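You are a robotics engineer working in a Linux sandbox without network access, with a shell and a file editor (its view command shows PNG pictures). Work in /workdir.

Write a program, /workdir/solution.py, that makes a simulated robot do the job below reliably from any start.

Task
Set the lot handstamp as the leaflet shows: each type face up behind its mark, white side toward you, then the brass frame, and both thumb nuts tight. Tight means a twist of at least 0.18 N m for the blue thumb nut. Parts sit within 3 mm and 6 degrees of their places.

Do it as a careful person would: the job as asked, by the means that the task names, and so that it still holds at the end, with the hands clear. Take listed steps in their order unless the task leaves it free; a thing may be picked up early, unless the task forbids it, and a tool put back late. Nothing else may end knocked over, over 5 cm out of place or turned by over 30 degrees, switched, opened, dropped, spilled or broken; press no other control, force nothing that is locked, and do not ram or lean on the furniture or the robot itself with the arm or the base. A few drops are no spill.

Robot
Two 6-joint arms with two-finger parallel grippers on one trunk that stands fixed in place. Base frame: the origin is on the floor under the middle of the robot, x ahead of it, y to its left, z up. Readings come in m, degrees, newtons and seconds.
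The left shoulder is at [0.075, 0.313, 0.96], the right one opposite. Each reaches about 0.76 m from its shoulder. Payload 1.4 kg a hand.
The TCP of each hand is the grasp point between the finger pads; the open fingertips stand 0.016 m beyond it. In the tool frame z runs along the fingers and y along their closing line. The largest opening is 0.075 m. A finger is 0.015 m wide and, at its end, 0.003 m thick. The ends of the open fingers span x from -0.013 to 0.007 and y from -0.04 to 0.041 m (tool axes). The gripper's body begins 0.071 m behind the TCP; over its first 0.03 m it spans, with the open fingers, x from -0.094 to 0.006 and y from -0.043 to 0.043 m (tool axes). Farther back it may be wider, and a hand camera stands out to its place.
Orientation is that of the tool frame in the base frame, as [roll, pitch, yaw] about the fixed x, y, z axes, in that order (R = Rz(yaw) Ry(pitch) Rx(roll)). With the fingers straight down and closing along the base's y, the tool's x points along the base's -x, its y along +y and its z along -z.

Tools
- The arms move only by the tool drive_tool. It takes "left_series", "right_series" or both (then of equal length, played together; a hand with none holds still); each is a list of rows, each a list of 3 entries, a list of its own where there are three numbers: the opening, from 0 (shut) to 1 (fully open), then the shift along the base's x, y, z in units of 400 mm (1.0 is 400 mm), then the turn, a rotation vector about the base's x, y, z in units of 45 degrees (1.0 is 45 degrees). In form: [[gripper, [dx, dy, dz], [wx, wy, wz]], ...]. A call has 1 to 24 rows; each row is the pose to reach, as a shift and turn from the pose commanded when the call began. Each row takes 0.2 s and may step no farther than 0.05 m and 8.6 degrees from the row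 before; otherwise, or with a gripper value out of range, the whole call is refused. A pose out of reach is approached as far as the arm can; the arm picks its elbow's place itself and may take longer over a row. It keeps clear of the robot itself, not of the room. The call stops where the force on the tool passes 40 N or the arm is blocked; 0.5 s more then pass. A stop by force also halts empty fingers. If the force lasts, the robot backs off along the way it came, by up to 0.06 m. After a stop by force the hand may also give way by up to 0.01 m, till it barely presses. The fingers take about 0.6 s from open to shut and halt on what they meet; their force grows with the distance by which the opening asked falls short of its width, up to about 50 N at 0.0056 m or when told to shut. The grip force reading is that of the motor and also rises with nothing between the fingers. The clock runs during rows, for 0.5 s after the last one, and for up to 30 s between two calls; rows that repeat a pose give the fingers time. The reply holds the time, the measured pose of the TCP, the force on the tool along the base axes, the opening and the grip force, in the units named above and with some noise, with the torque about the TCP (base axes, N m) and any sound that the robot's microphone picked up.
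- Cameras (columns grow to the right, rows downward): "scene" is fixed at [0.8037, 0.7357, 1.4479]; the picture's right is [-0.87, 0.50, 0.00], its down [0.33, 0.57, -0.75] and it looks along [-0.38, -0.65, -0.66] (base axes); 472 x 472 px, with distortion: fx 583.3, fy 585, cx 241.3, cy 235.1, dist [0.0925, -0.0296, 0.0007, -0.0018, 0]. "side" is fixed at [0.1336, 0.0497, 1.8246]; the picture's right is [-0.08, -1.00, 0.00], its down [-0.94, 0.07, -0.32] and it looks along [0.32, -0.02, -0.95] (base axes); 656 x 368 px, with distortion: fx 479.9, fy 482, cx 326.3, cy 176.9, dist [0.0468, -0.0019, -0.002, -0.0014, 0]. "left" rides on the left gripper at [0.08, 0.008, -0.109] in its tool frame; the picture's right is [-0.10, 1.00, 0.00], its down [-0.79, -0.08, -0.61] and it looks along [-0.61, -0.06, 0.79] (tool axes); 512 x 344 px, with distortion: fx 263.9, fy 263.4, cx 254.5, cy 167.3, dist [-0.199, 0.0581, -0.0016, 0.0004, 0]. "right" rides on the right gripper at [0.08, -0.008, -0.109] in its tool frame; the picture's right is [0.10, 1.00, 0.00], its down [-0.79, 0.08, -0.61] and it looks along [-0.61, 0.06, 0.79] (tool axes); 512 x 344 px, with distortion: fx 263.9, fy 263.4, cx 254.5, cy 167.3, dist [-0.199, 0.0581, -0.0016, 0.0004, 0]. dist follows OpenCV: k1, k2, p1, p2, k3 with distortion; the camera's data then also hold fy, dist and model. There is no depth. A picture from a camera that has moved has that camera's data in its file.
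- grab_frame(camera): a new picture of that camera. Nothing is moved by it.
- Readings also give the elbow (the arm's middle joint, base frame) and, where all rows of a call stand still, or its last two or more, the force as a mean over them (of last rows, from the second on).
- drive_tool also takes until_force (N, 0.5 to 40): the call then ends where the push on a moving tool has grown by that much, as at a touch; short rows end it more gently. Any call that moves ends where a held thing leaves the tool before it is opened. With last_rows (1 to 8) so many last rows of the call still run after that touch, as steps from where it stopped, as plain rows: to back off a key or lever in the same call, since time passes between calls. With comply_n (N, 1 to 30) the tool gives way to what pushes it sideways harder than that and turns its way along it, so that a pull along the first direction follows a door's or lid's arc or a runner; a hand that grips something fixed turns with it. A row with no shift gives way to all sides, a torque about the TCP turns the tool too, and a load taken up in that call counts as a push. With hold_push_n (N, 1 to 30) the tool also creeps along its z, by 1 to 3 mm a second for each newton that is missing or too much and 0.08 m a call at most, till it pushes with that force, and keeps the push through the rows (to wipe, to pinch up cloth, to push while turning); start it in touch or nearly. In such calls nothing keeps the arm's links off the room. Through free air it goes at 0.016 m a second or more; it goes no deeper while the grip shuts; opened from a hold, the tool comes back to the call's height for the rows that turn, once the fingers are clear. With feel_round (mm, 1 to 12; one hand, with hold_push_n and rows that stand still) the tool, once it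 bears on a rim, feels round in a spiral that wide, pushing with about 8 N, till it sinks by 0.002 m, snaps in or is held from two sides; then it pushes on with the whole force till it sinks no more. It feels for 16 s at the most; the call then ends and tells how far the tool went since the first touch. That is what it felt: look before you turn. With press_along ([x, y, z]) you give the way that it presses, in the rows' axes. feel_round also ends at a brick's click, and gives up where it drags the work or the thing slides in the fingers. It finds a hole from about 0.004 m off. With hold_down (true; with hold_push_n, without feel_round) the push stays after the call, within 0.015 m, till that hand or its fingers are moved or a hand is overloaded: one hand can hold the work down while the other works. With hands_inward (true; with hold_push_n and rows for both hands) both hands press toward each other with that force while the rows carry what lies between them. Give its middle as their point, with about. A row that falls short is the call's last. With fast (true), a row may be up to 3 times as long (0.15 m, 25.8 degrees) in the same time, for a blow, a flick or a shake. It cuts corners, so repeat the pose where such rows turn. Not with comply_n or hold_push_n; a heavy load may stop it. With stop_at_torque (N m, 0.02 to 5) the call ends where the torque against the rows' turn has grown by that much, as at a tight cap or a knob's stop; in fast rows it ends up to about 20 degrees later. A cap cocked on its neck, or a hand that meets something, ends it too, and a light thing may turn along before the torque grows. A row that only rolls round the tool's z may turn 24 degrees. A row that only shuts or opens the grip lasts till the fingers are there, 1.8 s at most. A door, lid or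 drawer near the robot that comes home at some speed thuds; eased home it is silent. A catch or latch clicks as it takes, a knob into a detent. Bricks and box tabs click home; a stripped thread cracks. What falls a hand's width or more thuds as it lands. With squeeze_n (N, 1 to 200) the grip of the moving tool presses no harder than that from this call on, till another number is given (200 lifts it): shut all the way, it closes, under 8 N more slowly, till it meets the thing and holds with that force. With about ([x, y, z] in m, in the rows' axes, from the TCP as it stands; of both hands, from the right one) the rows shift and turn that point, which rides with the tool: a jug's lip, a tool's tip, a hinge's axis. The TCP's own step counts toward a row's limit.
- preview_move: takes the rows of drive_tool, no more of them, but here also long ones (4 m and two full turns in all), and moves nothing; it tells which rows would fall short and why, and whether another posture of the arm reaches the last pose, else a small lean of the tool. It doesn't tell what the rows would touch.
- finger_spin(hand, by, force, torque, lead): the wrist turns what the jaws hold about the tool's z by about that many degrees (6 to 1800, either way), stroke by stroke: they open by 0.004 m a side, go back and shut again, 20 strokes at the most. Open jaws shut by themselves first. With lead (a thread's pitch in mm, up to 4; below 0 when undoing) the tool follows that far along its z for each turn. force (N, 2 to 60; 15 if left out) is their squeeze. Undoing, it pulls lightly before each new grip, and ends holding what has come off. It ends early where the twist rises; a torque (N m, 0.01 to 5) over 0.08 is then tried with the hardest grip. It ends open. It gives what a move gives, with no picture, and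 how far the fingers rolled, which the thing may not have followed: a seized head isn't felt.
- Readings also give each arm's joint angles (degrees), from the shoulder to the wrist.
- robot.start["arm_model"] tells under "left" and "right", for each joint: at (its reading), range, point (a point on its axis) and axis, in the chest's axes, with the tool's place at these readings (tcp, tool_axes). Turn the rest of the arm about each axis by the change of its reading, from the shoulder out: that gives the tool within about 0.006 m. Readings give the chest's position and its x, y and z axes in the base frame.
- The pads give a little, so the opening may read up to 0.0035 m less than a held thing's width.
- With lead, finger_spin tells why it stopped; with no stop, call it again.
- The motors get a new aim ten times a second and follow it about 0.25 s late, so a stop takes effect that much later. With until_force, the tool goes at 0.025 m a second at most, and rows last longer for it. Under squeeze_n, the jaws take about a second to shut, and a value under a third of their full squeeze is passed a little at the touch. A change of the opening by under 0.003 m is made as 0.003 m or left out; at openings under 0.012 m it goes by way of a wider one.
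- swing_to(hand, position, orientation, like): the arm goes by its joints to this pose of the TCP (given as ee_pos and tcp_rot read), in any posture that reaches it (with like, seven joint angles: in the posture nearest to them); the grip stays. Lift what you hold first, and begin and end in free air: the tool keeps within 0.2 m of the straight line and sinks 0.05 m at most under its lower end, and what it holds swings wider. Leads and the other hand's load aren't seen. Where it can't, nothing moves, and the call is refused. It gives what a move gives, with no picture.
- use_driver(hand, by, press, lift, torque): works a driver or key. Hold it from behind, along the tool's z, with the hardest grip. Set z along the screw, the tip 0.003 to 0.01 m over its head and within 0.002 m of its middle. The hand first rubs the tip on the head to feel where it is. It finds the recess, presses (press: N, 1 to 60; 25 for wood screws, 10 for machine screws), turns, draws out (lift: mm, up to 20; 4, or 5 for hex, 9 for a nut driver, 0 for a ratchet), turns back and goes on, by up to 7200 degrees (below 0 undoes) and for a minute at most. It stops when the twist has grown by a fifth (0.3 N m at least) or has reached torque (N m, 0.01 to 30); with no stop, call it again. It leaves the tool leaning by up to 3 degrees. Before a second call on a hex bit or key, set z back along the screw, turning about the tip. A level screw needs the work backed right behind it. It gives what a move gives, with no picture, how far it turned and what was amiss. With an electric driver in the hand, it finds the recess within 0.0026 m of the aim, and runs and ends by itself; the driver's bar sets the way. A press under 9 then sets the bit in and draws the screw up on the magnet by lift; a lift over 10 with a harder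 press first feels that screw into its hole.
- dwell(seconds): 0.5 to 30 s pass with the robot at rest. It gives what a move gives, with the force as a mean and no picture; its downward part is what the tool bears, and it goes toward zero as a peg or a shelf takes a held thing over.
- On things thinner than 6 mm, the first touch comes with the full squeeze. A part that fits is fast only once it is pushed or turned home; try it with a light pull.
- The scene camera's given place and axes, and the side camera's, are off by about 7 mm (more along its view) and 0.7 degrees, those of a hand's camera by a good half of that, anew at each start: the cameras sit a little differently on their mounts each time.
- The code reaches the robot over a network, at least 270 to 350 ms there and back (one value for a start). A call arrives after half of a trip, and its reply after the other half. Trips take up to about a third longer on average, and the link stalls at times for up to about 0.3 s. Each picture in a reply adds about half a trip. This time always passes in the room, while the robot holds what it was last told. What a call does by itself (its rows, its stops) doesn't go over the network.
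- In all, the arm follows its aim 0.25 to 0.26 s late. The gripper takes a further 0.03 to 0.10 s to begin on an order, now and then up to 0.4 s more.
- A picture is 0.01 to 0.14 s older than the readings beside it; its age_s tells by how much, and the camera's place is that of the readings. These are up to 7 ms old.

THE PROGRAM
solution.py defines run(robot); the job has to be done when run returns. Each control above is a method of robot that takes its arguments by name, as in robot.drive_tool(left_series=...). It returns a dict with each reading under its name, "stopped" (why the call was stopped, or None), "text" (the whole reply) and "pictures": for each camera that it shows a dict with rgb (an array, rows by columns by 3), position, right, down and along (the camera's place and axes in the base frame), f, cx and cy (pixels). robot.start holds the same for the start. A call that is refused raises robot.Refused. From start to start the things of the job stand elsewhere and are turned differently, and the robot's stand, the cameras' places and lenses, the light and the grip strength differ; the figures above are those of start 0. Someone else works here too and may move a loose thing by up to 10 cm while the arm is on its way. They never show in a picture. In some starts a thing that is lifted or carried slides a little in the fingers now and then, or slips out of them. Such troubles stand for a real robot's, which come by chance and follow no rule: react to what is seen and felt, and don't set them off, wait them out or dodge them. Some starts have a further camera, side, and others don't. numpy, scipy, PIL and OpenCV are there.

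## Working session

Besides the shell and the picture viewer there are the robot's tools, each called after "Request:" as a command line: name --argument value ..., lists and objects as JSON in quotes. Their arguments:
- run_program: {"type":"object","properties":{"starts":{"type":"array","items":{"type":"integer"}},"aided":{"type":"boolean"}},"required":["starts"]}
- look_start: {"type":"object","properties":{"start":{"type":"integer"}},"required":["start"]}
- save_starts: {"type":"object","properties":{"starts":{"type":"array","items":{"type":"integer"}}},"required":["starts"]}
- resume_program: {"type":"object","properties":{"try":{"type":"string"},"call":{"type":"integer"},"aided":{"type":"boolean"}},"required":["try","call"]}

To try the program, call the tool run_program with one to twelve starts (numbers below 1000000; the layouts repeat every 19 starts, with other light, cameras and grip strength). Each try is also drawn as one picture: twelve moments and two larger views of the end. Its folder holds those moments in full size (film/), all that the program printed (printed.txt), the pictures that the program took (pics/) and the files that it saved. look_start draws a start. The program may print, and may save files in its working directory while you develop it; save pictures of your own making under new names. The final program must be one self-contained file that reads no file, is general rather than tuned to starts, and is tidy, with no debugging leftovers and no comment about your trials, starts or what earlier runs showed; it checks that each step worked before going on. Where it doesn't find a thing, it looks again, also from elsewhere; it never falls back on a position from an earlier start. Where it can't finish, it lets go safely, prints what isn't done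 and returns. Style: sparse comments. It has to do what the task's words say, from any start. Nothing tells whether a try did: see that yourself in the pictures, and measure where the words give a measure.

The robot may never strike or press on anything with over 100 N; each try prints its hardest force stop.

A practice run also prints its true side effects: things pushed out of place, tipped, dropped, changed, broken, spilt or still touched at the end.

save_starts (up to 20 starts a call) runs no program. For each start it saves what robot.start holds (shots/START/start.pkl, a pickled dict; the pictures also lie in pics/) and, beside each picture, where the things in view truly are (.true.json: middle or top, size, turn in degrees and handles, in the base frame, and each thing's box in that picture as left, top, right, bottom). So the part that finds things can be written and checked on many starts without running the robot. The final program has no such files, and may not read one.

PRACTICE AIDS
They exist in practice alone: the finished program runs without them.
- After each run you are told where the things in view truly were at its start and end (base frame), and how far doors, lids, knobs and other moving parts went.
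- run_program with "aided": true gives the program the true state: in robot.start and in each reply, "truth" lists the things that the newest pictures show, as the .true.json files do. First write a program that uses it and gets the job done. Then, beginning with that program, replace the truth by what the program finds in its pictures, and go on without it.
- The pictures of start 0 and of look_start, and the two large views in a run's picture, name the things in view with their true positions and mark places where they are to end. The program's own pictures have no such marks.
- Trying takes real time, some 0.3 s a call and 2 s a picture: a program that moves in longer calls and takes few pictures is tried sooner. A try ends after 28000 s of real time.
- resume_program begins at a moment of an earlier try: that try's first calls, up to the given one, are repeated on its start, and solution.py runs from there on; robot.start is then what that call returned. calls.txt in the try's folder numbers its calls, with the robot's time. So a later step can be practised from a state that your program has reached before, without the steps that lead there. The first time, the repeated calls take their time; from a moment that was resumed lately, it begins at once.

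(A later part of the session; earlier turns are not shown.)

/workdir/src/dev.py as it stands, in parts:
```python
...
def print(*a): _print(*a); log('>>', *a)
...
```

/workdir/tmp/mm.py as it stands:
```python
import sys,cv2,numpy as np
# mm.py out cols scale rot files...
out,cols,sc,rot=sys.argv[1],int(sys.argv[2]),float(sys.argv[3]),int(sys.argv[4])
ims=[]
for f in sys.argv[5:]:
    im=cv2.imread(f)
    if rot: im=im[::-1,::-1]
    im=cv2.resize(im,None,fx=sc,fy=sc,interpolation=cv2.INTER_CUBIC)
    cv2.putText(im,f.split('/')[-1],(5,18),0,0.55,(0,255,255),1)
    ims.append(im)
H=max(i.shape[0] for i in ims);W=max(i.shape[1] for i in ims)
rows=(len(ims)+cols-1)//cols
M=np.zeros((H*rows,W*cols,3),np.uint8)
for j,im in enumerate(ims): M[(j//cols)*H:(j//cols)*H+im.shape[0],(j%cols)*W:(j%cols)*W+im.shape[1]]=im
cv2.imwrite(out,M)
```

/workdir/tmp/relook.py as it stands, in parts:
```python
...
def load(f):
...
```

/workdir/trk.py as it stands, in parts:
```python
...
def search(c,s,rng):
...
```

```bash
cd /workdir; sed -n 20,310p src/d_arm.py
```

```text
    def __init__(self, robot, side):
        self.robot, self.side = robot, side
        self.mirror = 1 if side == 'left' else -1
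        model = robot.start['arm_model'][side]
        chest = np.array(robot.start['chest position'])
        self.zero = np.radians(model['at'])[JOINTS]
        self.limits = np.radians(model['range'])[JOINTS].T
        self.pivots = (np.array(model['point'])[JOINTS] + chest) * 1000
        self.axes = unit(np.array(model['axis'])[JOINTS])
        self.zero_pose = pose((np.array(model['tcp']) + chest) * 1000,
                              Rotation.from_matrix(np.transpose(model['tool_axes'])).as_matrix())
        self.base = pose()
        self.errors = np.zeros((3, 6))
        self.doubt = np.diag(np.r_[30, 30, 30, DEG * np.r_[0.4, 0.4, 2, 1, 1.2, 1.2, 4, 3, 3, 0, 3, 3, 3, 0, 0],
                                   np.full(6, BACKLASH)] ** 2)
        self.reading = self.zero
        self.held = self.way = self.tint = None
        # The held thing in the tool frame: as it was taken, after it has slid, and as last seen.
        self.taken = self.anchor = self.grip = None
        self.read(robot.start)
        self.aim, self.sag, self.burden, self.caution = self.reading.copy(), np.zeros(6), 0, 0
        self.asked = self.opening
        self.mount = self.told_mount = inv(self.forward(self.reading)[0]) @ camera_pose(robot.start['pictures'][side])

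    def forward(self, q):
        """Tool poses in the base frame and their Jacobians."""
        shape = q.shape[:-1]
        R, t, pivots, axes = np.broadcast_to(np.eye(3), shape + (3, 3)), np.zeros(shape + (3,)), [], []
        for i, (pivot, axis) in enumerate(zip(self.pivots, self.axes)):
            pivots.append(R @ pivot + t)
            axes.append(R @ axis)
            K, angle = skew(axis), (q[..., i] - self.zero[i])[..., None, None]
            R = R @ (np.eye(3) + np.sin(angle) * K + (1 - np.cos(angle)) * (K @ K))
            t = pivots[-1] - R @ pivot
        T = np.zeros(shape + (4, 4))
        T[..., :3, :3], T[..., :3, 3], T[..., 3, 3] = R, t, 1
        T = T @ self.zero_pose
        pivots, axes = np.stack(pivots, -2), np.stack(axes, -2)
        J = np.concatenate([np.cross(axes, T[..., None, :3, 3] - pivots), axes], -1)
        return T, np.swapaxes(J, -1, -2)

    def inverse(self, goals, q):
        """Joint angles for tool poses in the base frame, and how far they miss."""
        q = np.broadcast_to(q, goals.shape[:-2] + (6,)).copy()
        scale = np.array([1, 1, 1, 200, 200, 200])
        for _ in range(30):
            T, J = self.forward(q)
            miss, J = gap(goals, T) * scale, J * scale[:, None]
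            if np.abs(miss).max() < 0.01:
                break
            Jt = np.swapaxes(J, -1, -2)
            step = solve(Jt @ J + 20 * np.eye(6), Jt @ miss[..., None])[..., 0]
            q = np.clip(q + step / np.maximum(np.abs(step).max(-1, keepdims=True) / 0.5, 1), *self.limits)
        return q, norm(miss, axis=-1)

    def joints_for(self, goals):
        """True joint angles for tool poses in the work frame, and a measure of the room left to the arm's limits."""
        goals = inv(self.base) @ goals
        q = np.tile(np.array([0, 30, 95, 45, 90, 0]) * DEG, goals.shape[:-2] + (1,))
        out = carried(goals, WRIST[None])[..., 0, :] - self.pivots[0]
        heading = np.arctan2(out[..., 1], out[..., 0])
        facing = np.arctan2(-goals[..., 1, 0], -goals[..., 0, 0])
        q[..., 0] = -self.mirror * heading
        q[..., 5] = np.clip(self.mirror * ((facing - heading + np.pi) % (2 * np.pi) - np.pi), -2, 2)
        q, miss = self.inverse(goals, q)
        readings = q - self.error(q)
        to_limit = np.minimum(readings - self.limits[0], self.limits[1] - readings).min(-1)
        guards = carried(self.forward(readings)[0], GUARDS)
        to_chest = (guards[..., 0] - CHEST - self.caution + 3 * np.maximum(guards[..., 2] - CHEST_TOP, 0)).min(-1)
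        room = np.minimum.reduce([2 * (readings[..., 2] - LEAST_BEND) / DEG, 4 * to_limit / DEG, 2 * to_chest])
        return q, np.where(miss < 0.5, room, -miss)

    def motor_rims(self, tool):
        """Points round the wrist motor, which stands out from the hand on the side away from the shoulder."""
        wrist = carried(tool, WRIST[None])[0]
        out = unit(np.cross(tool[:3, 2], np.cross(Z, wrist - carried(self.base, self.pivots[:1])[0])))
        angles = np.arange(12)[:, None] * 30 * DEG
        rim = 33 * (np.cos(angles) * tool[:3, 2] + np.sin(angles) * np.cross(out, tool[:3, 2]))
        return np.vstack([wrist + far * out + rim for far in (45, 65, 85)])

    def tools_at(self, q):
        return self.base @ self.forward(q)[0]

    def weight_arms(self, q):
        """The lever of the hand's weight about each joint, in m."""
        return -self.forward(q)[1][..., 2, :] / 1000

    def error(self, q):
        """How far the true joint angles lie beyond their readings."""
        offsets, flex, slack = self.errors
        return offsets + flex * self.weight_arms(q) + slack

    @property
    def joints(self):
        return self.reading + self.error(self.reading + self.errors[0])

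    @property
    def tool(self):
        return self.tools_at(self.joints)

    def read(self, reply):
        self.reply = reply
        T = pose(np.array(reply[self.side + '_ee_pos']) * 1000,
                 Rotation.from_euler('xyz', reply[self.side + '_tcp_rot'], degrees=True).as_matrix())
        reading = self.inverse(T, np.radians(reply[self.side + '_joint angles'])[JOINTS])[0]
        moved, self.reading = np.abs(reading - self.reading), reading
        self.opening = reply[self.side + '_opening'] * 1000
        kept = np.r_[np.ones(18), np.exp(-moved / (0.5 * DEG))]
        self.errors[2] *= kept[18:]
        self.doubt = self.doubt * np.outer(kept, kept) + np.diag(
            np.r_[np.zeros(6), 1e-5 * (moved.mean() + 2 * moved), np.zeros(6), (1 - kept[18:] ** 2) * BACKLASH ** 2])
        self.carry()
        return reply

    def carry(self):
        if self.held:
            self.held.T = self.tool @ self.grip

    def sensitivity(self):
        """How the camera's pose changes with what is learnt."""
        T, J = self.forward(self.joints)
        tool = self.base @ T
        camera = tool @ self.mount
        J = lever(camera[:3, 3] - tool[:3, 3]) @ np.kron(np.eye(2), self.base[:3, :3]) @ J
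        return np.hstack([lever(camera[:3, 3]), J, J * self.weight_arms(self.joints), J])

    def camera_doubt(self):
        H = self.sensitivity()
        return H @ self.doubt @ H.T + spread(0.15, 0.05)

    def distrust(self):
        self.doubt[6:12, 6:12] += DEG ** 2 * np.eye(6)

    def learn(self, camera, doubt):
        H, before = self.sensitivity(), self.camera_doubt()
        gain = self.doubt @ H.T @ inv(before)
        for _ in range(2):
            step = gain @ gap(camera, self.tool @ self.mount)
            self.base = pose(step[:3], turn(step[3:6])) @ self.base
            self.errors += step[6:].reshape(3, 6)
        self.doubt = self.doubt - gain @ (before - doubt) @ gain.T

    def picture(self):
        """A picture taken at rest."""
        for _ in range(4):
            picture = self.robot.grab_frame(camera=self.side)['pictures'][self.side]
            if norm(gap(camera_pose(picture) @ inv(self.told_mount), self.forward(self.reading)[0])[:3]) < 2.2:
                break
            self.read(self.robot.dwell(seconds=0.5))
        view = View(picture, self.tool @ self.mount)
        view.hide_hand(self.tool, self.opening)
        return view

    def send(self, aims, openings, may_stop=False, **options):
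        """Drives through these joint aims, and tells whether it got to their end."""
        openings = np.broadcast_to(openings, len(aims))
        for first in range(0, len(aims), 24):
            steps = gap(self.forward(aims[first:first + 24])[0], self.forward(self.aim)[0])
            rows = [[float(np.clip(o / FULL_OPENING, 0, 1)), (s[:3] / 400).tolist(), (s[3:] / DEG / 45).tolist()]
                    for s, o in zip(steps, openings[first:])]
            self.read(self.robot.drive_tool(**{self.side + '_series': rows}, **options))
            self.aim, self.asked = aims[first:first + 24][-1], openings[first:first + 24][-1]
            stopped = self.reply['stopped'] or next((why for sign, why in MISHAPS if sign in self.reply['text']), None)
            if stopped:
                self.caution += 10 * ("robot's body" in self.reply['text'])
                self.aim_anew()
                if not may_stop:
                    raise Trouble(stopped)
                return False
            if self.held and not may_stop and self.opening < self.way.width - 6:
                raise Trouble('the %s has slipped out of the fingers' % self.held.name)
        return True

    def aim_anew(self):
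        """Sets the commanded pose, which a stop leaves unknown, to where the arm is."""
        self.sag = np.zeros(6)
        self.aim = self.reading + self.bias(self.reading)
        T = self.forward(self.aim)[0]
        with contextlib.suppress(self.robot.Refused):
            self.read(self.robot.swing_to(hand=self.side, position=(T[:3, 3] / 1000).tolist(),
                                          orientation=Rotation.from_matrix(T[:3, :3]).as_euler('xyz', True).tolist(),
                                          like=np.insert(self.aim / DEG, 2, 0).tolist()))

    def follow(self, path, opening=None, forces=(0, 0, 0), **options):
        """Follows true joint angles, leading each joint by the lag of its friction."""
        path = path - self.error(path)
        lead = np.clip(self.aim - self.reading - self.bias(self.reading), -PLAY / 2, PLAY / 2)
        aims, last = [], self.reading
        for q in path:
            share = np.clip(np.abs(q - last) / (0.15 * DEG), 0, 1)
            lead = lead + share * (np.sign(q - last) * PLAY / 2 - lead)
            aims.append(q + lead)
            last = q
        aims = self.in_rows(np.array(aims) + self.bias(path, forces))
        return self.send(aims, self.asked if opening is None else opening, **options)

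    def bias(self, q, force=(0, 0, 0)):
        """How far the aims must lie beyond these joint angles to bear the load and push with a force."""
        force = (np.asarray(force, float) + Z * self.burden) @ self.base[:3, :3]
        return self.sag + (force[..., None, :] @ self.forward(q)[1][..., :3, :])[..., 0, :] / STIFFNESS

    def unload(self):
        """Leaves the weight of the held thing to what it rests on."""
        aim = self.aim - self.bias(self.reading)
        self.burden = 0
        self.send(np.linspace(self.aim, aim + self.sag, 5)[1:], self.asked)

    def tremble(self, tools, forces=(0, 0, 0), strength=1.0, fade=8):
        """Goes through tool poses, one to a row, with a tremor that frees the joints of their friction."""
        forces = np.broadcast_to(forces, (len(tools), 3))
        rows = np.minimum(np.arange(len(tools) + fade + 1), len(tools) - 1)
        q = self.inverse(inv(self.base) @ np.array(tools), self.joints)[0]
        aims = (q - self.error(q) + self.bias(q, forces))[rows]
        sizes = np.r_[np.full(len(tools), strength), np.linspace(strength, 0.55, fade), 0]
        return self.send(aims + (sizes * (-1) ** np.arange(len(rows)))[:, None] * TREMBLE, self.asked)

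    def poise(self, goal, within=0.6, tries=4):
        """Brings the tool to rest at a pose in free air, as closely as the readings can tell."""
        for _ in range(tries):
            self.tremble([goal] * 2, strength=1.3)
            miss = gap(goal, self.tool)
            self.sag += 0.5 * (self.inverse(inv(self.base) @ goal, self.joints)[0] - self.joints)
            self.sag = np.clip(self.sag, -DEG, DEG)
            if norm(miss[:3] * (1, 1, 0.5)) < within:
                break
        return miss

    def in_rows(self, aims):
        rows = [self.aim]
        for aim in aims:
            fine = self.forward(np.linspace(rows[-1], aim, 9))[0]
            steps = gap(fine[1:], fine[:-1])
            n = 8 * max(norm(steps[:, :3], axis=1).max() / 45, norm(steps[:, 3:], axis=1).max() / (8 * DEG))
            rows += list(np.linspace(rows[-1], aim, int(n) + 2)[1:])
        return np.array(rows[1:])

    def way_along(self, path):
        """The way from the first joint angles to each, in mm; turns and swings of the joints count too."""
        tools = self.forward(path)[0]
        steps = gap(tools[1:], tools[:-1])
        swings = np.abs(np.diff(path, axis=0))[:, :4].max(1)
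        sizes = norm(steps[:, :3], axis=1), 250 * norm(steps[:, 3:], axis=1), 380 * swings
        return np.r_[0, np.cumsum(np.max(sizes, 0) + 1e-6)]

    def line(self, start, goal, pace, ease=True):
        """True joint angles along a straight move, about `pace` mm to a row."""
        step = gap(goal, start)
        n = int(self.way_along(self.inverse(inv(self.base) @ np.array([start, goal]), self.joints)[0])[1] / pace) + 1 + ease
        shares = np.arange(1, n + 1) / n
        if ease:
            shares = np.sin(shares * np.pi / 2)
        return self.inverse(inv(self.base) @ np.array([nudged(start, step * s) for s in shares]), self.joints)[0]

    def paced(self, knots, pace=32):
        """True joint angles along a way through some knots, slow at both ends."""
        fine = np.vstack([np.linspace(a, b, 12, endpoint=False) for a, b in zip(knots, knots[1:])] + [knots[-1:]])
        way = self.way_along(fine)
        ends = np.minimum([0.3 * pace, 0.15 * pace, 0.7 * pace], way[-1] * np.array([0.25, 0.1, 0.3]))
        middle = way[-1] - ends[0] - ends[2]
        stops = np.r_[ends[0] + np.linspace(0, middle, int(middle / pace) + 2), way[-1] - ends[1], way[-1]]
        return np.transpose([np.interp(stops, way, joint) for joint in fine.T])

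    def slide(self, goal, pace=20, **options):
        return self.follow(self.line(self.tool, goal, pace), **options)

    def settle(self, goal, within, tries=3):
        """Repeats small moves till the readings put the tool at the goal."""
        miss = 0
        for _ in range(tries):
            if miss > 3:
                self.tremble([goal] * 2, fade=4)
            else:
                self.slide(goal)
            miss = np.abs(gap(goal, self.tool)[:3]).max()
            if miss < within:
                break
        if miss > 7:
            raise Trouble('something holds the %s hand back' % self.side)

    def aim_for(self, tool):
        q = self.joints_for(tool)[0]
        return q - self.error(q) + self.bias(q)

    def set_opening(self, opening, rows=2, **options):
        return self.send(np.tile(self.aim, (rows, 1)), opening, **options)
```

```bash
cd /workdir; sed -n 225,268p runs/065_start335/trace.txt | cut -c1-140; python - <<'E'
import pickle,re
L=pickle.load(open('runs/065_start335/log.pkl','rb'))
for i,(k,kw,r) in enumerate(L):
    if 866<r['clock']<878:
        s=kw.get('right_series') or kw.get('left_series')
        print(i,k,r['clock'],s and (len(s),s[-1]),r['right_joint angles'] if 'right_joint angles' in r else '',r['text'][:300].replace('\n',' | '))
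E
```

```text
    k118 r t670 0.74 [-0.2 0.1 -0.5 | -0.1 -0.0 0.1] block:83/244 frame:57/220  
    k119 r t672 0.82 [-0.9 0.2 -1.1 | 0.0 0.0 -0.0] block:78/338 frame:51/242 held [-127.2 -83.6 28.3 | -0.5 0.4 -169.3]  TRUE[0.2 1.6 0.7] 
    k120 r t680 0.73 [-2.2 0.9 -0.2 | -0.2 0.1 0.3] block:100/9 9:77/48 2:100/28 L:100/19 7:85/11 4:73/17 O:88/20 T:82/10 frame:50/232 held 
    k121 r t687 0.75 [1.4 -1.4 -1.1 | 0.1 0.2 -0.4] block:100/19 9:93/48 2:71/49 3:17/35 L:100/5 7:90/14 4:59/33 O:93/18 T:71/16 frame:39/19
    k122 r t694 0.64 [0.3 -0.2 -0.6 | -0.1 0.1 -0.1] block:100/5 9:58/61 2:38/44 3:31/45 L:100/9 7:30/20 4:72/27 O:78/24 T:65/17 frame:45/22
     tremble  [1.3 2.4 47.9 | -0.1 -0.3 -0.1] F[1.9, 0.6, -4.6] M[-0.04, -0.04, -0.04] o39.4 f52
     tremble push [-0.7 -1.3 43.8 | -1.1 0.1 -0.2] F[-2.2, -1.1, -2.4] M[0.0, -0.02, -0.03] o39.4 f52
     tremble push [-0.3 -1.1 32.8 | -0.9 -0.2 -0.2] F[-1.8, 0.5, -5.0] M[0.05, -0.04, 0.03] o39.4 f52
     tremble  [1.4 -0.2 27.7 | 0.0 -0.3 -0.1] F[-0.8, -0.1, -4.1] M[-0.07, 0.03, 0.01] o39.4 f51
    k123 r t714 0.71 [-0.5 2.5 0.2 | 0.2 0.1 0.2] block:93/29 9:78/37 2:92/39 3:49/42 L:100/24 7:100/15 4:87/29 O:63/51 T:100/19 frame:10/12
     tremble  [0.0 0.7 35.1 | 0.3 0.1 -0.1] F[1.3, -0.5, -4.6] M[0.02, 0.0, 0.0] o39.4 f52
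     tremble  [-0.0 -0.1 55.5 | 0.0 0.1 0.0] F[0.6, 0.8, -4.5] M[-0.06, 0.01, 0.01] o39.4 f52
    k124 r t725 0.65 [0.4 -0.6 -1.3 | -0.1 0.1 -0.1] block:0/0 9:73/54 2:56/36 3:28/41 L:65/10 7:59/15 4:73/25 O:88/18 T:100/11 frame:39/136
    k125 r t732 0.60 [0.5 -1.2 0.1 | -0.2 0.1 -0.1] block:100/7 9:64/55 2:53/35 3:39/42 L:62/11 7:69/15 4:82/23 O:84/22 T:15/11 frame:33/170
     tremble  [3.7 3.2 57.2 | 0.6 -0.8 0.1] F[1.6, 0.9, -3.6] M[0.02, 0.02, -0.02] o39.4 f52
     tremble push [2.2 3.5 54.4 | 0.5 -0.4 -0.2] F[-3.0, -0.4, 0.7] M[0.03, 0.0, 0.02] o39.4 f52
     tremble push [2.5 3.3 54.7 | 0.7 -0.4 -0.3] F[1.3, 0.3, 2.1] M[-0.03, 0.06, 0.02] o39.4 f52
     tremble push [1.5 2.2 54.5 | 0.8 -0.4 -0.3] F[-2.5, -0.6, 0.4] M[0.07, 0.0, 0.02] o39.4 f52
     tremble push [-0.9 -1.7 38.5 | -0.7 -0.5 -0.1] F[-0.2, 0.8, -4.4] M[0.04, -0.03, 0.04] o39.4 f52
     tremble  [0.6 0.1 45.1 | -0.1 0.1 0.1] F[-3.1, -1.5, -3.3] M[-0.01, 0.0, -0.01] o39.4 f52
     tremble push [-0.9 -1.5 32.2 | -0.8 0.1 -0.1] F[0.7, 0.5, -4.0] M[0.06, -0.01, 0.07] o39.4 f51
     tremble  [0.4 1.1 30.1 | 0.1 0.1 -0.0] F[-1.3, 0.0, -2.8] M[-0.05, 0.04, 0.07] o39.4 f52
     tremble push [-0.1 0.9 29.1 | 0.2 0.2 0.0] F[-3.4, -1.3, -1.0] M[0.03, -0.01, 0.04] o39.4 f52
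     tremble push [-0.5 1.5 29.0 | 0.4 0.2 0.1] F[-3.4, -1.1, 0.6] M[-0.03, 0.01, 0.02] o39.4 f52
     tremble push [0.1 0.5 29.2 | 0.4 0.4 0.1] F[-2.8, -0.4, -1.9] M[0.02, -0.06, -0.06] o39.4 f52
     tremble push [0.8 -0.4 29.4 | 0.6 0.3 0.1] F[0.4, 0.4, -0.4] M[-0.05, 0.0, -0.05] o39.4 f52
     tremble push [0.3 0.1 29.1 | 0.7 0.2 0.1] F[-1.3, -0.2, 0.8] M[0.0, -0.01, -0.06] o39.4 f51
     tremble  [0.8 0.0 34.1 | 0.3 0.3 -0.0] F[1.9, 0.4, -3.5] M[-0.07, 0.02, 0.02] o39.4 f52
     tremble  [-1.1 -1.0 53.9 | -0.0 0.4 0.0] F[1.0, -0.5, -5.2] M[-0.07, 0.01, -0.02] o39.4 f52
    k126 r t812 0.70 [-0.3 0.5 -1.5 | 0.0 0.1 0.1] block:74/12 9:92/55 2:89/33 3:49/46 L:100/9 7:91/15 4:83/24 O:87/17 T:100/12 frame:41/172
    k127 r t819 0.68 [0.3 -0.6 -0.2 | 0.0 0.0 0.0] block:100/3 9:84/56 2:64/27 3:47/44 L:100/8 7:91/15 4:53/21 O:70/15 T:65/10 frame:30/152 
     tremble  [3.0 5.0 54.7 | 0.8 -0.7 0.2] F[-2.5, -1.2, -1.2] M[-0.13, 0.01, -0.02] o39.4 f52
     tremble push [3.3 4.6 54.2 | 0.8 -0.5 -0.0] F[1.9, 0.7, 0.3] M[-0.03, 0.07, -0.03] o39.4 f51
     tremble push [2.3 3.3 53.8 | 1.1 -0.7 -0.1] F[-1.4, -0.1, -1.1] M[-0.04, 0.03, 0.02] o39.4 f52
     tremble push [1.5 3.1 54.2 | 1.2 -0.7 -0.2] F[-0.3, -0.2, -1.6] M[0.01, 0.0, -0.01] o39.4 f52
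     tremble push [-1.0 -1.1 49.4 | 0.5 -0.5 -0.2] F[0.5, 1.1, -2.0] M[-0.04, 0.02, -0.05] o39.4 f51
     tremble push [-1.4 -0.7 38.6 | -0.6 -0.1 -0.2] F[-1.8, 0.5, -4.0] M[0.07, -0.05, 0.0] o39.4 f52
     tremble  [-0.4 1.6 40.6 | -0.0 0.1 0.1] F[-2.7, -0.4, -4.1] M[0.0, 0.03, -0.02] o39.4 f51
     tremble push [-0.6 -1.0 34.5 | -0.5 0.2 -0.0] F[2.1, 1.7, -3.3] M[-0.01, 0.03, 0.05] o39.4 f52
     tremble  [0.4 1.3 30.0 | 0.2 -0.1 0.0] F[0.3, 0.3, -3.3] M[-0.04, 0.01, 0.03] o39.4 f52
     tremble push [0.5 0.9 28.7 | 0.2 0.0 0.1] F[0.7, 1.3, -0.3] M[-0.04, 0.07, 0.02] o39.4 f52
    k128 r t871 0.75 [0.1 1.0 2.2 | 0.2 -0.0 -0.2] block:78/51 9:79/55 2:83/45 3:63/61 L:83/27 7:54/26 4:87/25 O:62/45 T:68/41 frame:87/73 h
>> Trouble: a pose was out of reach
  clear_handTraceback (most recent call last):
  File "<stdin>", line 4, in <module>
KeyError: 'clock'
```

```bash
cd /workdir; sed -n 1,19p src/d_arm.py; python - <<'E'
import pickle,re
L=pickle.load(open('runs/065_start335/log.pkl','rb'))
for i,(k,kw,r) in enumerate(L):
    if 866<r.get('clock',0)<880:
        s=kw.get('right_series') or kw.get('left_series')
        print(i,k,r['clock'],s and (len(s),[round(x*400,1) for x in s[-1][1]]),r.get('right_joint angles'),r['text'][:330].replace('\n',' | '))
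E
sed -n 221,224p runs/065_start335/trace.txt | cut -c1-200;  sed -n 234p runs/065_start335/trace.txt; sed -n 268,300p runs/065_start335/trace.txt | cut -c1-120; python tmp/mm.py tmp/m.png 3 0.42 0 runs/065_start335/k122.jpg runs/065_start335/k123.jpg runs/065_start335/k128.jpg
```

```text
# -------------------------------------------------------------------- arms

JOINTS = [0, 1, 3, 4, 5, 6]
PLAY = np.array([0.45, 1.55, 1.1, 0.9, 0.7, 0.7]) * DEG
BACKLASH = 0.14 * DEG
STIFFNESS = np.array([80, 80, 80, 10, 10, 10]) * 1000.0
TREMBLE = PLAY * (1, 1, -1, 1, 1, 1)
DOWN = np.diag([-1.0, 1.0, -1.0])
FULL_OPENING = 75.0
WRIST = np.array([-44.0, 0, -166])
# Points of the hand, and how far ahead they have to stay of the robot's middle to clear its chest.
GUARDS, CHEST, CHEST_TOP = np.array([(0, 0, 0), (-34, 0, -63), (52, 0, -138)]), np.array([204, 236, 194]), 890
# The arm follows badly with its elbow straighter than this.
LEAST_BEND = 35 * DEG
MISHAPS = ('out of reach', 'a pose was out of reach'), ('leant on', 'the arm touched something')


class Arm:
    """One arm with its camera. Its joint offsets and its place are learnt from what it sees."""
398 drive_tool 870.6 (24, [-7.6, -7.6, -19.1]) [22.0, 65.0, 0.0, 58.8, 47.6, 69.2, 113.3] clock: 870.6 | left_ee_pos: [0.2105, 0.4708, 0.9481] | left_tcp_rot: [-177.4, -3.8, 178.5] | left_contact_force: [0.3, 0.4, -0.2] | left_wrist_torque: [0.01, 0.02, -0.01] | left_opening: 0.0294 | left_finger_force: 0.1 | left_joint angles: [-40.7, 1.8, 0.0, 110.9, 71.8, 90.6, -42.1] | left_elbow: [0.081, 0.3179, 1.2239] | right_ee_pos: [0.5296, -
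400 drive_tool 873.0 (4, [-11.5, -10.9, -24.6]) [22.1, 65.1, 0.0, 58.8, 47.7, 69.5, 113.3] clock: 873.0 | left_ee_pos: [0.2105, 0.4708, 0.9481] | left_tcp_rot: [-177.4, -3.8, 178.5] | left_contact_force: [0.6, -0.7, 0.1] | left_wrist_torque: [-0.02, 0.0, 0.03] | left_opening: 0.0294 | left_finger_force: 0.1 | left_joint angles: [-40.7, 1.8, 0.0, 110.9, 71.8, 90.6, -42.1] | left_elbow: [0.081, 0.3179, 1.2239] | right_ee_pos: [0.5288, -0
401 drive_tool 875.0 (2, [0.0, 0.0, 0.0]) [22.1, 65.0, 0.0, 58.8, 47.7, 69.3, 113.3] clock: 875.0 | left_ee_pos: [0.2105, 0.4708, 0.9481] | left_tcp_rot: [-177.4, -3.8, 178.5] | left_contact_force: [-0.5, -0.1, 0.6] | left_mean force: [-0.14, -0.07, -0.07] | left_wrist_torque: [0.01, -0.01, 0.01] | left_opening: 0.0294 | left_finger_force: 0.0 | left_joint angles: [-40.7, 1.8, 0.0, 110.9, 71.8, 90.6, -42.1] | left_elbow: [0.081, 
402 swing_to 876.0 None [22.1, 65.0, 0.0, 58.8, 47.7, 69.3, 113.3] clock: 876.0 | left_ee_pos: [0.2105, 0.4708, 0.9481] | left_tcp_rot: [-177.4, -3.8, 178.5] | left_contact_force: [-0.4, -0.2, -0.3] | left_wrist_torque: [-0.02, -0.03, -0.01] | left_opening: 0.0294 | left_finger_force: 0.1 | left_joint angles: [-40.7, 1.8, 0.0, 110.9, 71.8, 90.6, -42.1] | left_elbow: [0.081, 0.3179, 1.2239] | right_ee_pos: [0.529
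403 swing_to 877.0 None [22.1, 65.0, 0.0, 58.8, 47.7, 69.3, 113.3] clock: 877.0 | left_ee_pos: [0.2105, 0.4708, 0.9481] | left_tcp_rot: [-177.4, -3.8, 178.5] | left_contact_force: [-0.2, 0.0, -0.8] | left_wrist_torque: [0.01, -0.01, 0.02] | left_opening: 0.0294 | left_finger_force: 0.0 | left_joint angles: [-40.7, 1.8, 0.0, 110.9, 71.8, 90.6, -42.1] | left_elbow: [0.081, 0.3179, 1.2239] | right_ee_pos: [0.5291, 
404 drive_tool 878.4 (3, [2.8, 0.6, 49.5]) [22.0, 61.6, 0.0, 56.5, 53.8, 69.3, 113.3] clock: 878.4 | left_ee_pos: [0.2105, 0.4708, 0.9481] | left_tcp_rot: [-177.4, -3.8, 178.5] | left_contact_force: [0.4, -0.4, -0.4] | left_wrist_torque: [0.0, 0.01, 0.0] | left_opening: 0.0294 | left_finger_force: 0.0 | left_joint angles: [-40.7, 1.8, 0.0, 110.9, 71.8, 90.6, -42.1] | left_elbow: [0.081, 0.3179, 1.2239] | right_ee_pos: [0.5287, -0.
  pick right frame[-126.9 -81.5 -12.0 | -0.0 0.2 -169.1] y-90 t20 c0.8
    k116 r t664 0.79 [-0.1 -0.1 -1.7 | 0.4 -0.0 -0.1] block:82/345 frame:79/176  
    k117 r t666 0.77 [0.4 0.1 -0.6 | 0.2 0.1 0.0] block:83/286 frame:58/223  
     send 2 [-127.1 -76.4 6.5 | -17.4 14.4 99.3] F[-0.9, -2.2, -0.2] M[0.13, -0.03, 0.07] o39.7 f53
    k123 r t714 0.71 [-0.5 2.5 0.2 | 0.2 0.1 0.2] block:93/29 9:78/37 2:92/39 3:49/42 L:100/24 7:100/15 4:87/29 O:63/51 T:100/19 frame:10/121 held [0.7 1.9 31.2 | 2.7 -0.1 -0.1]  TRUE[ 0.3 -1.7 -5.2] y0 t0/3
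  clear_hand
     send 3 [-0.5 -6.6 85.5 | 16.0 16.6 -89.1] F[-1.8, -1.5, -0.2] M[-0.01, -0.03, -0.03] o49.4 f0
  pick left frame[0.1 0.4 26.4 | -4.8 -0.0 -0.1] y90 t30 c1.9
    k129 l t890 0.77 [1.0 -0.1 2.2 | 0.5 -0.5 0.1] block:42/85 9:55/36 2:80/37 3:65/27 7:64/29 4:62/23 O:68/30 T:57/17 f
    k130 l t892 0.79 [-0.5 -1.6 0.4 | -0.0 0.0 -0.2] block:69/89 9:88/39 2:77/54 3:92/31 L:46/36 7:56/32 4:81/27 O:79/26
     send 2 [1.5 9.5 43.8 | -27.9 27.6 86.7] F[-1.7, -0.9, 2.9] M[0.09, -0.07, 0.02] o39.8 f53
    k131 l t896 0.77 [-0.9 -0.2 0.3 | -0.1 -0.0 0.1] block:72/30 9:95/35 2:89/57 3:100/33 L:34/64 7:79/46 4:91/44 O:82/3
    k132 l t898 0.68 [0.2 0.2 -2.2 | 0.3 0.1 -0.1] block:100/9 9:90/30 2:89/35 3:85/31 L:55/30 7:43/27 4:78/19 O:69/24 T
    k133 l t901 0.73 [-0.3 0.0 -0.7 | 0.1 0.1 -0.1] block:20/17 9:74/25 2:84/33 3:90/23 7:94/19 4:65/17 O:95/22 T:100/5 
    k134 l t907 0.69 [0.7 0.6 -0.4 | 0.0 0.1 0.1] block:0/3 9:90/39 2:48/45 3:100/27 L:41/26 7:59/32 4:90/22 O:46/24 T:1
    k135 l t914 0.62 [0.7 1.0 -0.6 | 0.1 0.0 0.2] block:100/21 9:72/32 2:69/41 3:92/27 L:51/27 7:86/30 4:55/34 O:87/19 T
     tremble  [1.6 -0.6 52.9 | 0.1 -0.6 -0.1] F[-1.6, -1.1, -4.0] M[0.06, -0.01, 0.0] o39.8 f54
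     tremble push [-0.1 2.8 40.2 | 1.3 0.1 0.1] F[1.1, -0.8, -2.3] M[0.16, 0.02, -0.04] o39.8 f52
     tremble  [0.6 -0.1 40.3 | 0.2 -0.5 -0.1] F[-1.3, 1.1, -4.4] M[0.05, 0.02, -0.02] o39.8 f53
     tremble push [0.5 2.4 31.8 | 1.5 -0.5 0.0] F[1.3, -0.6, -4.1] M[-0.02, 0.04, -0.09] o39.8 f53
     tremble  [1.4 -0.6 29.1 | 0.2 -0.5 -0.1] F[0.0, 0.0, -4.7] M[0.04, 0.04, -0.06] o39.8 f53
     tremble push [0.9 -0.1 24.7 | 0.0 -0.4 -0.2] F[1.3, 0.6, -0.7] M[0.0, -0.03, -0.01] o39.8 f53
    k136 l t941 0.82 [-0.1 -0.7 0.6 | -0.1 -0.0 -0.2] block:83/37 9:90/34 2:80/58 3:96/31 L:30/63 7:76/38 4:88/36 O:91/3
    k137 l t946 0.79 [-0.0 -0.2 1.1 | 0.0 0.2 0.1] block:85/99 9:83/39 2:61/43 3:77/28 L:53/37 7:65/25 4:77/25 O:73/30 T
done set_frame clock 946 cpu 11
checkpoint c435 call 435
  view_from [-0.1  0.1 46.7] 50
    k138 l t952 0.72 [0.2 -0.2 -2.0 | -0.6 0.3 0.1] block:86/151 frame:94/156  
  offset type 3[-0.5 48.7 15.9 | -0.0 0.1 -0.0] -> -0.8
  offset type 9[-0.5 34.8 15.9 | -0.0 0.1 -0.0] -> -0.5
  offset type 2[-0.5 20.7 15.9 | -0.0 0.1 -0.0] -> -0.4
  offset type 7[-0.5 6.9 15.9 | -0.0 0.1 -0.0] -> -0.1
  offset type 4[-0.5 -7.5 15.9 | -0.0 0.1 -0.0] -> -0.2
  offset type T[-0.5 -21.0 15.9 | -0.0 0.1 -0.0] -> 0.5
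  offset type O[-0.5 -35.0 15.9 | -0.0 0.1 -0.0] -> 0.7
  offset type L[-0.6 -48.9 15.9 | -0.0 0.1 -0.0] -> 0.9
done spread_line clock 952 cpu 2
checkpoint c437 call 437
```

View /workdir/tmp/m.png

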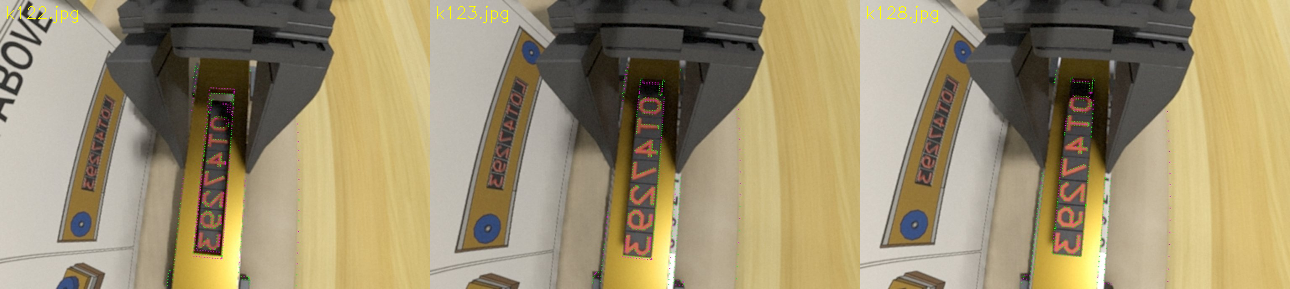

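```bash
cd /workdir; python - <<'E'
import pickle,re,glob
L=pickle.load(open('runs/065_start335/log.pkl','rb'))
for i in (400,401): print(i,[l for l in L[i][2]['text'].split('\n') if not re.match('(left|right)_|clock|chest',l)])
s=pickle.load(open('shots/12/start.pkl','rb')); print(s['arm_model']['right']['range'])
for f in sorted(glob.glob('runs/0[56]*/log.pkl')):
    try: L=pickle.load(open(f,'rb'))
    except Exception as e: continue
    for i,(k,kw,r) in enumerate(L):
        if 'out of reach' in r.get('text',''):
            side='left' if 'left_series' in kw else 'right'
            print(f[5:17],i,k,r['clock'],r.get(side+'_joint angles'),[l[:170] for l in r['text'].split('\n') if 'out of reach' in l])
E
sed -n 1,116p src/e_plan.py
```

```text
400 ["right joints allow a turn about the tool's z of: [0.0, -50.0]"]
401 ["right hand out of reach, approached as far as the arm can: row 1 (row 1: the arm can't take that pose from this posture; short by 0.0 m and 3.0 degrees)", "right joints allow a turn about the tool's z of: [0.0, -50.0]"]
[[-148.0, 173.0], [-88.0, 118.0], [0.0, 0.0], [2.0, 175.0], [-88.0, 88.0], [2.0, 178.0], [-118.0, 118.0]]
050_start181 536 drive_tool 1187.5 [68.4, 29.5, 0.0, 106.4, 17.8, 114.9, 42.3] ["right hand out of reach, approached as far as the arm can: row 10 (row 10: the arm would meet the robot's body; short by 0.027 m and 3.0 degrees)"]
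056_start213 54 drive_tool 133.8 [65.1, 43.8, 0.0, 84.7, 33.1, 124.9, 59.5] ["left hand out of reach, approached as far as the arm can: row 4 (row 4: the arm would meet the robot's body; short by 0.015 m and 0.0 degrees)"]
056_start213 56 drive_tool 136.0 [65.1, 43.9, 0.0, 84.7, 33.3, 124.8, 58.9] ["left hand out of reach, approached as far as the arm can: row 1 (row 1: the arm would meet the robot's body; short by 0.004 m and 2.0 degrees)"]
056_start213 301 drive_tool 758.0 [65.0, 43.6, 0.0, 85.2, 31.8, 124.3, 59.0] ["left hand out of reach, approached as far as the arm can: row 4 (row 4: the arm would meet the robot's body; short by 0.012 m and 0.0 degrees)"]
057_start213 215 drive_tool 499.1 [33.2, 6.2, 0.0, 152.0, -10.6, 107.8, 29.4] ["left hand out of reach, approached as far as the arm can: row 8 (row 8: the arm would meet the robot's body; short by 0.018 m and 0.0 degrees)"]
057_start213 300 drive_tool 688.9 [54.5, 20.6, 0.0, 124.3, 34.8, 87.3, -29.3] ["left hand out of reach, approached as far as the arm can: row 7 (row 7: the arm would meet the robot's body; short by 0.005 m and 8.0 degrees)"]
057_start213 302 drive_tool 691.3 [54.4, 20.6, 0.0, 124.4, 34.5, 87.2, -29.2] ["left hand out of reach, approached as far as the arm can: row 2 (row 2: the arm would meet the robot's body; short by 0.003 m and 8.0 degrees)"]
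057_start213 304 drive_tool 693.6 [54.5, 20.6, 0.0, 124.4, 34.5, 87.4, -28.1] ["left hand out of reach, approached as far as the arm can: row 2 (row 2: the arm would meet the robot's body; short by 0.006 m and 9.0 degrees)"]
057_start213 310 drive_tool 715.9 [75.4, 68.9, 0.0, 56.0, 79.9, 124.5, -47.0] ["right hand out of reach, approached as far as the arm can: row 2 (row 2: the arm would meet the robot's body; short by 0.034 m and 6.0 degrees)"]
057_start213 316 drive_tool 732.4 [75.3, 69.2, 0.0, 55.5, 75.6, 121.5, -32.4] ["right hand out of reach, approached as far as the arm can: row 18 (row 18: the arm would meet the robot's body; short by 0.01 m and 6.0 degrees)"]
057_start213 323 drive_tool 754.5 [41.2, 13.8, 0.0, 155.9, -26.4, 101.2, 2.5] ["left hand out of reach, approached as far as the arm can: row 22 (row 22: the arm would meet the robot's body; short by 0.015 m and 2.0 degrees)"]
057_start213 332 drive_tool 780.0 [75.4, 69.8, 0.0, 54.1, 81.1, 124.3, -46.6] ["right hand out of reach, approached as far as the arm can: row 2 (row 2: the arm would meet the robot's body; short by 0.034 m and 6.0 degrees)"]
057_start213 339 drive_tool 802.2 [41.3, 12.8, 0.0, 155.6, -24.7, 101.7, 2.7] ["left hand out of reach, approached as far as the arm can: row 22 (row 22: the arm would meet the robot's body; short by 0.018 m and 3.0 degrees)"]
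057_start213 345 drive_tool 817.5 [53.2, 23.9, 0.0, 131.1, -6.2, 104.0, 24.0] ["left hand out of reach, approached as far as the arm can: row 12 (row 12: the arm would meet the robot's body; short by 0.012 m and 2.0 degrees)"]
057_start213 351 drive_tool 831.2 [53.1, 23.5, 0.0, 131.5, -6.3, 104.0, 23.9] ["left hand out of reach, approached as far as the arm can: row 12 (row 12: the arm would meet the robot's body; short by 0.011 m and 2.0 degrees)"]
060_start252 103 drive_tool 239.0 [60.5, 62.8, 0.0, 58.9, 56.6, 97.6, 60.1] ["right hand out of reach, approached as far as the arm can: row 1 (row 1: the arm would meet the robot's body; short by 0.01 m and 1.0 degrees)"]
060_start252 114 drive_tool 271.0 [59.9, 59.8, 0.0, 64.7, 51.1, 96.4, 58.9] ["right hand out of reach, approached as far as the arm can: row 1 (row 1: the arm would meet the robot's body; short by 0.009 m and 1.0 degrees)"]
060_start252 195 drive_tool 487.3 [61.3, 34.1, 0.0, 134.5, 15.8, 134.7, -88.1] ["right hand out of reach, approached as far as the arm can: row 22 (row 22: the arm would meet the robot's body; short by 0.011 m and 0.0 degrees)"]
060_start252 380 drive_tool 961.2 [58.0, 59.3, 0.0, 70.5, 71.2, 96.2, 65.6] ["right hand out of reach, approached as far as the arm can: row 2 (row 2: the arm would meet the robot's body; short by 0.004 m and 0.0 degrees)"]
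060_start252 394 drive_tool 1007.7 [58.4, 61.6, 0.0, 63.7, 76.6, 101.4, 67.0] ["right hand out of reach, approached as far as the arm can: row 2 (row 2: the arm would meet the robot's body; short by 0.003 m and 0.0 degrees)"]
060_start252 402 drive_tool 1030.9 [59.1, 61.5, 0.0, 62.7, 78.5, 103.0, 68.6] ["right hand out of reach, approached as far as the arm can: row 2 (row 2: the arm would meet the robot's body; short by 0.009 m and 1.0 degrees)"]
061_start272 70 drive_tool 126.2 [-8.6, 12.7, 0.0, 145.7, 16.0, 71.4, -19.2] ["right hand out of reach, approached as far as the arm can: row 12 (row 12: the arm would meet the robot's body; short by 0.002 m and 6.0 degrees)"]
062_start290 517 drive_tool 1657.2 [61.6, 46.8, 0.0, 91.1, 31.6, 119.9, 47.2] ["right hand out of reach, approached as far as the arm can: row 3 (row 3: the arm would meet the robot's body; short by 0.008 m and 4.0 degrees)"]
062_start290 568 drive_tool 1773.0 [63.5, 39.5, 0.0, 124.5, 27.5, 132.4, -76.7] ["right hand out of reach, approached as far as the arm can: row 18 (row 18: the arm would meet the robot's body; short by 0.014 m and 7.0 degrees)"]
065_start335 401 drive_tool 875.0 [22.1, 65.0, 0.0, 58.8, 47.7, 69.3, 113.3] ["right hand out of reach, approached as far as the arm can: row 1 (row 1: the arm can't take that pose from this posture; short by 0.0 m and 3.0 degrees)"]
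# ---------------------------------------------------------------- planning

def grip_pose(tip, yaw, tilt, lean=0):
    """The tool with the middle of its fingertips at `tip`, tilted about its closing line."""
    R = turn(Y * -lean * DEG) @ turn(Z * yaw * DEG) @ turn(Y * -tilt * DEG) @ DOWN
    return pose(np.asarray(tip, float) - 16 * R[:, 2], R)


def nut_grip(yaw, tilt):
    return grip_pose(turn(Z * yaw * DEG) @ (4 * np.tan(tilt * DEG) - 3, 0, 3 + 0.06 * abs(tilt)), yaw, tilt)


@dataclasses.dataclass(eq=False)
class Grip:
    """A way to hold a thing: the tool in its frame, its width, a cost, and the tool as it is set down."""
    tool: np.ndarray
    width: float
    cost: float
    seats: bool = True
    down: np.ndarray = None
    spare: float = 14

    def __post_init__(self):
        self.down = self.tool if self.down is None else self.down
        self.opening = self.width + self.spare


@functools.cache
def grips_for(kind):
    grips = []
    if kind == 'type':
        for yaw in (0, 90, 180, -90):
            along, width = turn(Z * yaw * DEG) @ X, 16 if yaw % 180 else TYPE_WIDTH
            tilts = 0, *range(-50, -19, 5), -10, 10, *range(20, 51, 5)
            for tilt, off in itertools.product(tilts, (-5.5, -4, -2, 0, 2, 4, 5.5)):
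                tip = along * (off + 6 * np.tan(tilt * DEG)) + Z * (20.5 + 0.04 * abs(tilt))
                grips.append(Grip(grip_pose(tip, yaw, tilt), width, (tilt / 22) ** 2 + (off / 4) ** 2, width == 16))
            # A type that lies is held askew and rights itself the last bit as it is set down.
            for tilt, side in itertools.product(range(45, 136, 5), (-1, 1)):
                tool = grip_pose(side * 0.5 * along + 21 * Z, yaw, side * tilt)
                tipped = pose(2.2 * Z, turn(np.cross(Z, along) * side * 13 * DEG))
                grips.append(Grip(tool, width, 9, False, tipped @ tool))
            # In a narrow place it is taken as it can be, and laid down elsewhere.
            for tilt, side, depth, z in itertools.product((70, 90, 110), (-1, 1), (0.5, -3), (4.5, 17, 22, 28)):
                tool = grip_pose(side * depth * along + z * Z, yaw, side * tilt)
                grips.append(Grip(tool, 24 if z < 9 and yaw % 180 else width, 15 - depth, False, spare=9))
        for roll, yaw, depth in itertools.product(range(0, 360, 15), (90, -90), (1.5, -2, -4)):
            tool = yawed(17.6 * Z, roll) @ grip_pose(depth * X, yaw, 0, 90)
            grips.append(Grip(tool, 35.3, 16 - depth, False, spare=9))
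    elif kind == 'nut':
        for yaw, tilt in itertools.product(range(0, 360, 30), range(-40, 41, 10)):
            grips.append(Grip(nut_grip(yaw, tilt), 26, (tilt / 22) ** 2))
        # A nut on its edge is let go tipped and rights itself; one that lies upside down is first stood on its edge.
        for yaw, side, tilt, tipped in itertools.product(range(0, 360, 30), (-1, 1), range(50, 181, 10),
                                                         (15, 30, 45, 90, 180)):
            tool = grip_pose(8 * Z, yaw, side * tilt) @ pose(4 * Z)
            if tilt > 120:
                tool = pose(NUT_THICK * Z, turn(Y * np.pi)) @ nut_grip(yaw, side * (tilt - 180))
            down = grip_pose((9.5 + min(tipped, 60) / 15) * Z, 0, side * (tilt - tipped)) @ pose(4 * Z)
            if abs(tilt - tipped) <= 50:
                grips.append(Grip(tool, 26, 8 + tipped / 10, False, down, 12))
        for roll, yaw in itertools.product(range(0, 360, 15), (90, -90)):
            tool = yawed(6.5 * Z, roll) @ grip_pose(2 * X, yaw, 0, 90)
            grips.append(Grip(tool, NUT_THICK, 19, False, grip_pose(12 * Z, 0, 0), 10))
    else:
        # Far away the frame is only reached with the hand leaning across it.
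        for yaw, tilt, lean in itertools.product((90, -90), range(-30, 31, 10), (-20, -10, 0, 7, 10, 13, 16, 18, 20)):
            low = 2.5 + 0.05 * abs(tilt)
            tool = grip_pose(Z * (low - 0.22 * abs(lean)), yaw, tilt, lean)
            tool = shifted(tool, Z * max(-11.2 - carried(tool, finger_points(50, [16], 20))[:, 2].min(), 0))
            grips.append(Grip(tool, 40, (tilt / 22) ** 2 + abs(lean) / 3, lean == 0, grip_pose(Z * low, yaw, tilt), 10))
        # Where it has fallen it may have to be taken by one of its long bars, or by an end.
        for yaw, tilt, lean, side, along, depth in itertools.product((90, -90), (-20, 0, 20), range(-15, 91, 15),
                                                                     (-1, 1), (0, -30, 30), (1.5, 3.5)):
            tool = grip_pose((14.5 * side, along, 4), yaw, tilt, -side * lean) @ pose(depth * Z)
            rolled = pose(Z * (2 + abs(lean) / 3), turn(Y * -side * min(lean, 60) * DEG))
            grips.append(Grip(tool, 12, 15 - depth + (abs(tilt) + abs(along) + abs(lean)) / 15, False, rolled @ tool))
        for yaw, tilt, end in itertools.product((0, 180), range(10, 51, 10), (-83.9, 83.9)):
            tool = grip_pose((0, end, 1.5 + 0.09 * abs(tilt)), yaw, tilt)
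            dipped = carried(tool, finger_points(0, range(17), 2))
            dipped = dipped[dipped[:, 2] < FRAME_THICK, 0]
            tool = shifted(tool, -X * (dipped.min() + dipped.max()) / 2)
            grips.append(Grip(tool, 53.1, 18 + abs(tilt) / 15, False, spare=10))
    return grips


def clearance(arm, obstacles, tools, opening, load=None):
    """Least distance between the obstacles and the hand, with what it carries, at each tool pose."""
    centres, radii = hand_balls(round(opening))
    if load is not None:
        centres, radii = np.vstack([centres, load]), np.r_[radii, np.zeros(len(load))]
    least = []
    for T in tools:
        near = obstacles.around(T[:3, 3] - 30 * T[:3, 2], 140)
        least.append(min((near.distance(carried(T, centres)) - radii).min(), near.distance(arm.motor_rims(T)).min() - 4))
    return np.array(least)


def reach_costs(arm, tools):
    """How near the arm's limits each tool pose lies; infinite where it can't be come down to."""
    cost = np.full(tools.shape[:-2], np.inf)
    downward = tools[..., 2, 2] < -0.6
    if downward.any():
        room = arm.joints_for(np.array([tools[downward], shifted(tools[downward], Z * 45)]))[1].min(0)
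        cost[downward] = np.interp(room, (8, 18, 25, 32, 40), (12, 4.5, 2, 0.7, 0), left=np.inf)
    return cost


def room_cost(arm, obstacles, tool, grip, seating=False):
    """How tightly the hand fits at a tool pose; infinite where it doesn't."""
    openings = [grip.width - 1] if seating else [grip.width, grip.opening]
    free = np.array([clearance(arm, obstacles, [tool], opening)[0] for opening in openings])
    least = 1.5 if seating and grip.width < 20 else 0.4
    return np.inf if free.min() < least else 4 * np.mean(np.maximum(1 - free / 3.75, 0) ** 2)
```

```bash
cd /workdir; python - <<'E'
import pickle,re,glob,numpy as np
for f in sorted(glob.glob('runs/059*/log.pkl')+glob.glob('runs/06[45]*/log.pkl')):
    L=pickle.load(open(f,'rb'))
    out=[]
    for i,(k,kw,r) in enumerate(L):
        if k!='drive_tool': continue
        side='left' if 'left_series' in kw else 'right'
        q=r[side+'_joint angles']
        if abs(q[6])>107 or abs(q[4])>80: 
            m=re.search(side+r" joints allow a turn about the tool's z of: (.*)",r['text'])
            out.append((int(r['clock']),side[0],q[4],q[6],m and m[1]))
    print(f[5:17],int(f[14:17])%19,len(out),sorted(out,key=lambda o:-abs(o[3]))[:3])
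E
```

```text
059_start230 2 7 [(391, 'r', 24.9, 110.0, '[0.0, -240.0]'), (393, 'r', 25.0, 109.9, '[0.0, -240.0]'), (395, 'r', 32.4, 109.8, '[0.0, -230.0]')]
059_start231 3 29 [(112, 'l', 53.5, 108.4, '[60.0, 0.0]'), (110, 'l', 47.4, 108.3, '[70.0, 0.0]'), (108, 'l', 47.9, 108.2, '[70.0, 0.0]')]
059_start233 5 10 [(355, 'r', 45.1, 110.2, '[0.0, -230.0]'), (357, 'r', 52.4, 110.2, '[0.0, -230.0]'), (353, 'r', 45.7, 109.9, '[0.0, -230.0]')]
059_start235 7 7 [(694, 'l', 55.3, 108.5, '[230.0, 0.0]'), (696, 'l', 50.3, 108.1, '[230.0, -10.0]'), (699, 'l', 46.8, 108.1, '[230.0, -10.0]')]
059_start237 9 7 [(404, 'r', 28.0, 112.6, '[0.0, -240.0]'), (402, 'r', 20.5, 112.5, '[0.0, -240.0]'), (400, 'r', 21.1, 112.0, '[0.0, -240.0]')]
059_start239 11 30 [(234, 'r', 35.2, 110.5, '[0.0, -230.0]'), (236, 'r', 41.4, 110.5, '[0.0, -230.0]'), (232, 'r', 36.0, 110.4, '[0.0, -230.0]')]
059_start241 13 82 [(234, 'l', 43.1, 113.5, '[70.0, 0.0]'), (236, 'l', 48.6, 113.5, '[60.0, 0.0]'), (232, 'l', 43.6, 113.4, '[70.0, 0.0]')]
059_start243 15 0 []
064_start200 10 0 []
064_start233 5 11 [(360, 'r', 45.1, 110.5, '[0.0, -240.0]'), (362, 'r', 52.7, 110.4, '[0.0, -240.0]'), (358, 'r', 45.9, 110.1, '[0.0, -240.0]')]
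064_start235 7 0 []
064_start309 5 11 [(352, 'r', 45.0, 110.2, '[0.0, -230.0]'), (354, 'r', 52.0, 110.1, '[0.0, -230.0]'), (351, 'r', 45.8, 109.8, '[0.0, -230.0]')]
065_start323 0 8 [(637, 'l', 60.0, 109.4, '[50.0, 0.0]'), (638, 'l', 66.1, 109.4, '[40.0, 0.0]'), (635, 'l', 59.9, 108.9, '[50.0, 0.0]')]
065_start324 1 33 [(152, 'r', 42.5, 110.0, '[0.0, -230.0]'), (153, 'r', 48.5, 109.9, '[0.0, -80.0]'), (150, 'r', 43.6, 109.3, '[0.0, -230.0]')]
065_start326 3 3 [(125, 'l', 49.2, 107.9, '[70.0, 0.0]'), (127, 'l', 55.7, 107.9, '[50.0, 0.0]'), (123, 'l', 49.3, 107.8, '[70.0, 0.0]')]
065_start331 8 6 [(452, 'r', 30.0, 109.3, '[0.0, -240.0]'), (455, 'r', 23.6, 109.1, '[0.0, -240.0]'), (457, 'r', 22.4, 108.7, '[0.0, -240.0]')]
065_start334 11 26 [(233, 'r', 35.8, 111.5, '[0.0, -230.0]'), (235, 'r', 42.2, 111.5, '[0.0, -230.0]'), (231, 'r', 36.2, 111.2, '[0.0, -230.0]')]
065_start335 12 109 [(742, 'r', 50.6, 113.7, '[0.0, -50.0]'), (748, 'r', 50.5, 113.7, '[0.0, -50.0]'), (753, 'r', 49.8, 113.7, '[0.0, -50.0]')]
065_start336 13 67 [(338, 'l', 48.2, 112.0, '[60.0, 0.0]'), (340, 'l', 47.9, 112.0, '[60.0, 0.0]'), (342, 'l', 53.6, 112.0, '[50.0, 0.0]')]
065_start338 15 0 []
```

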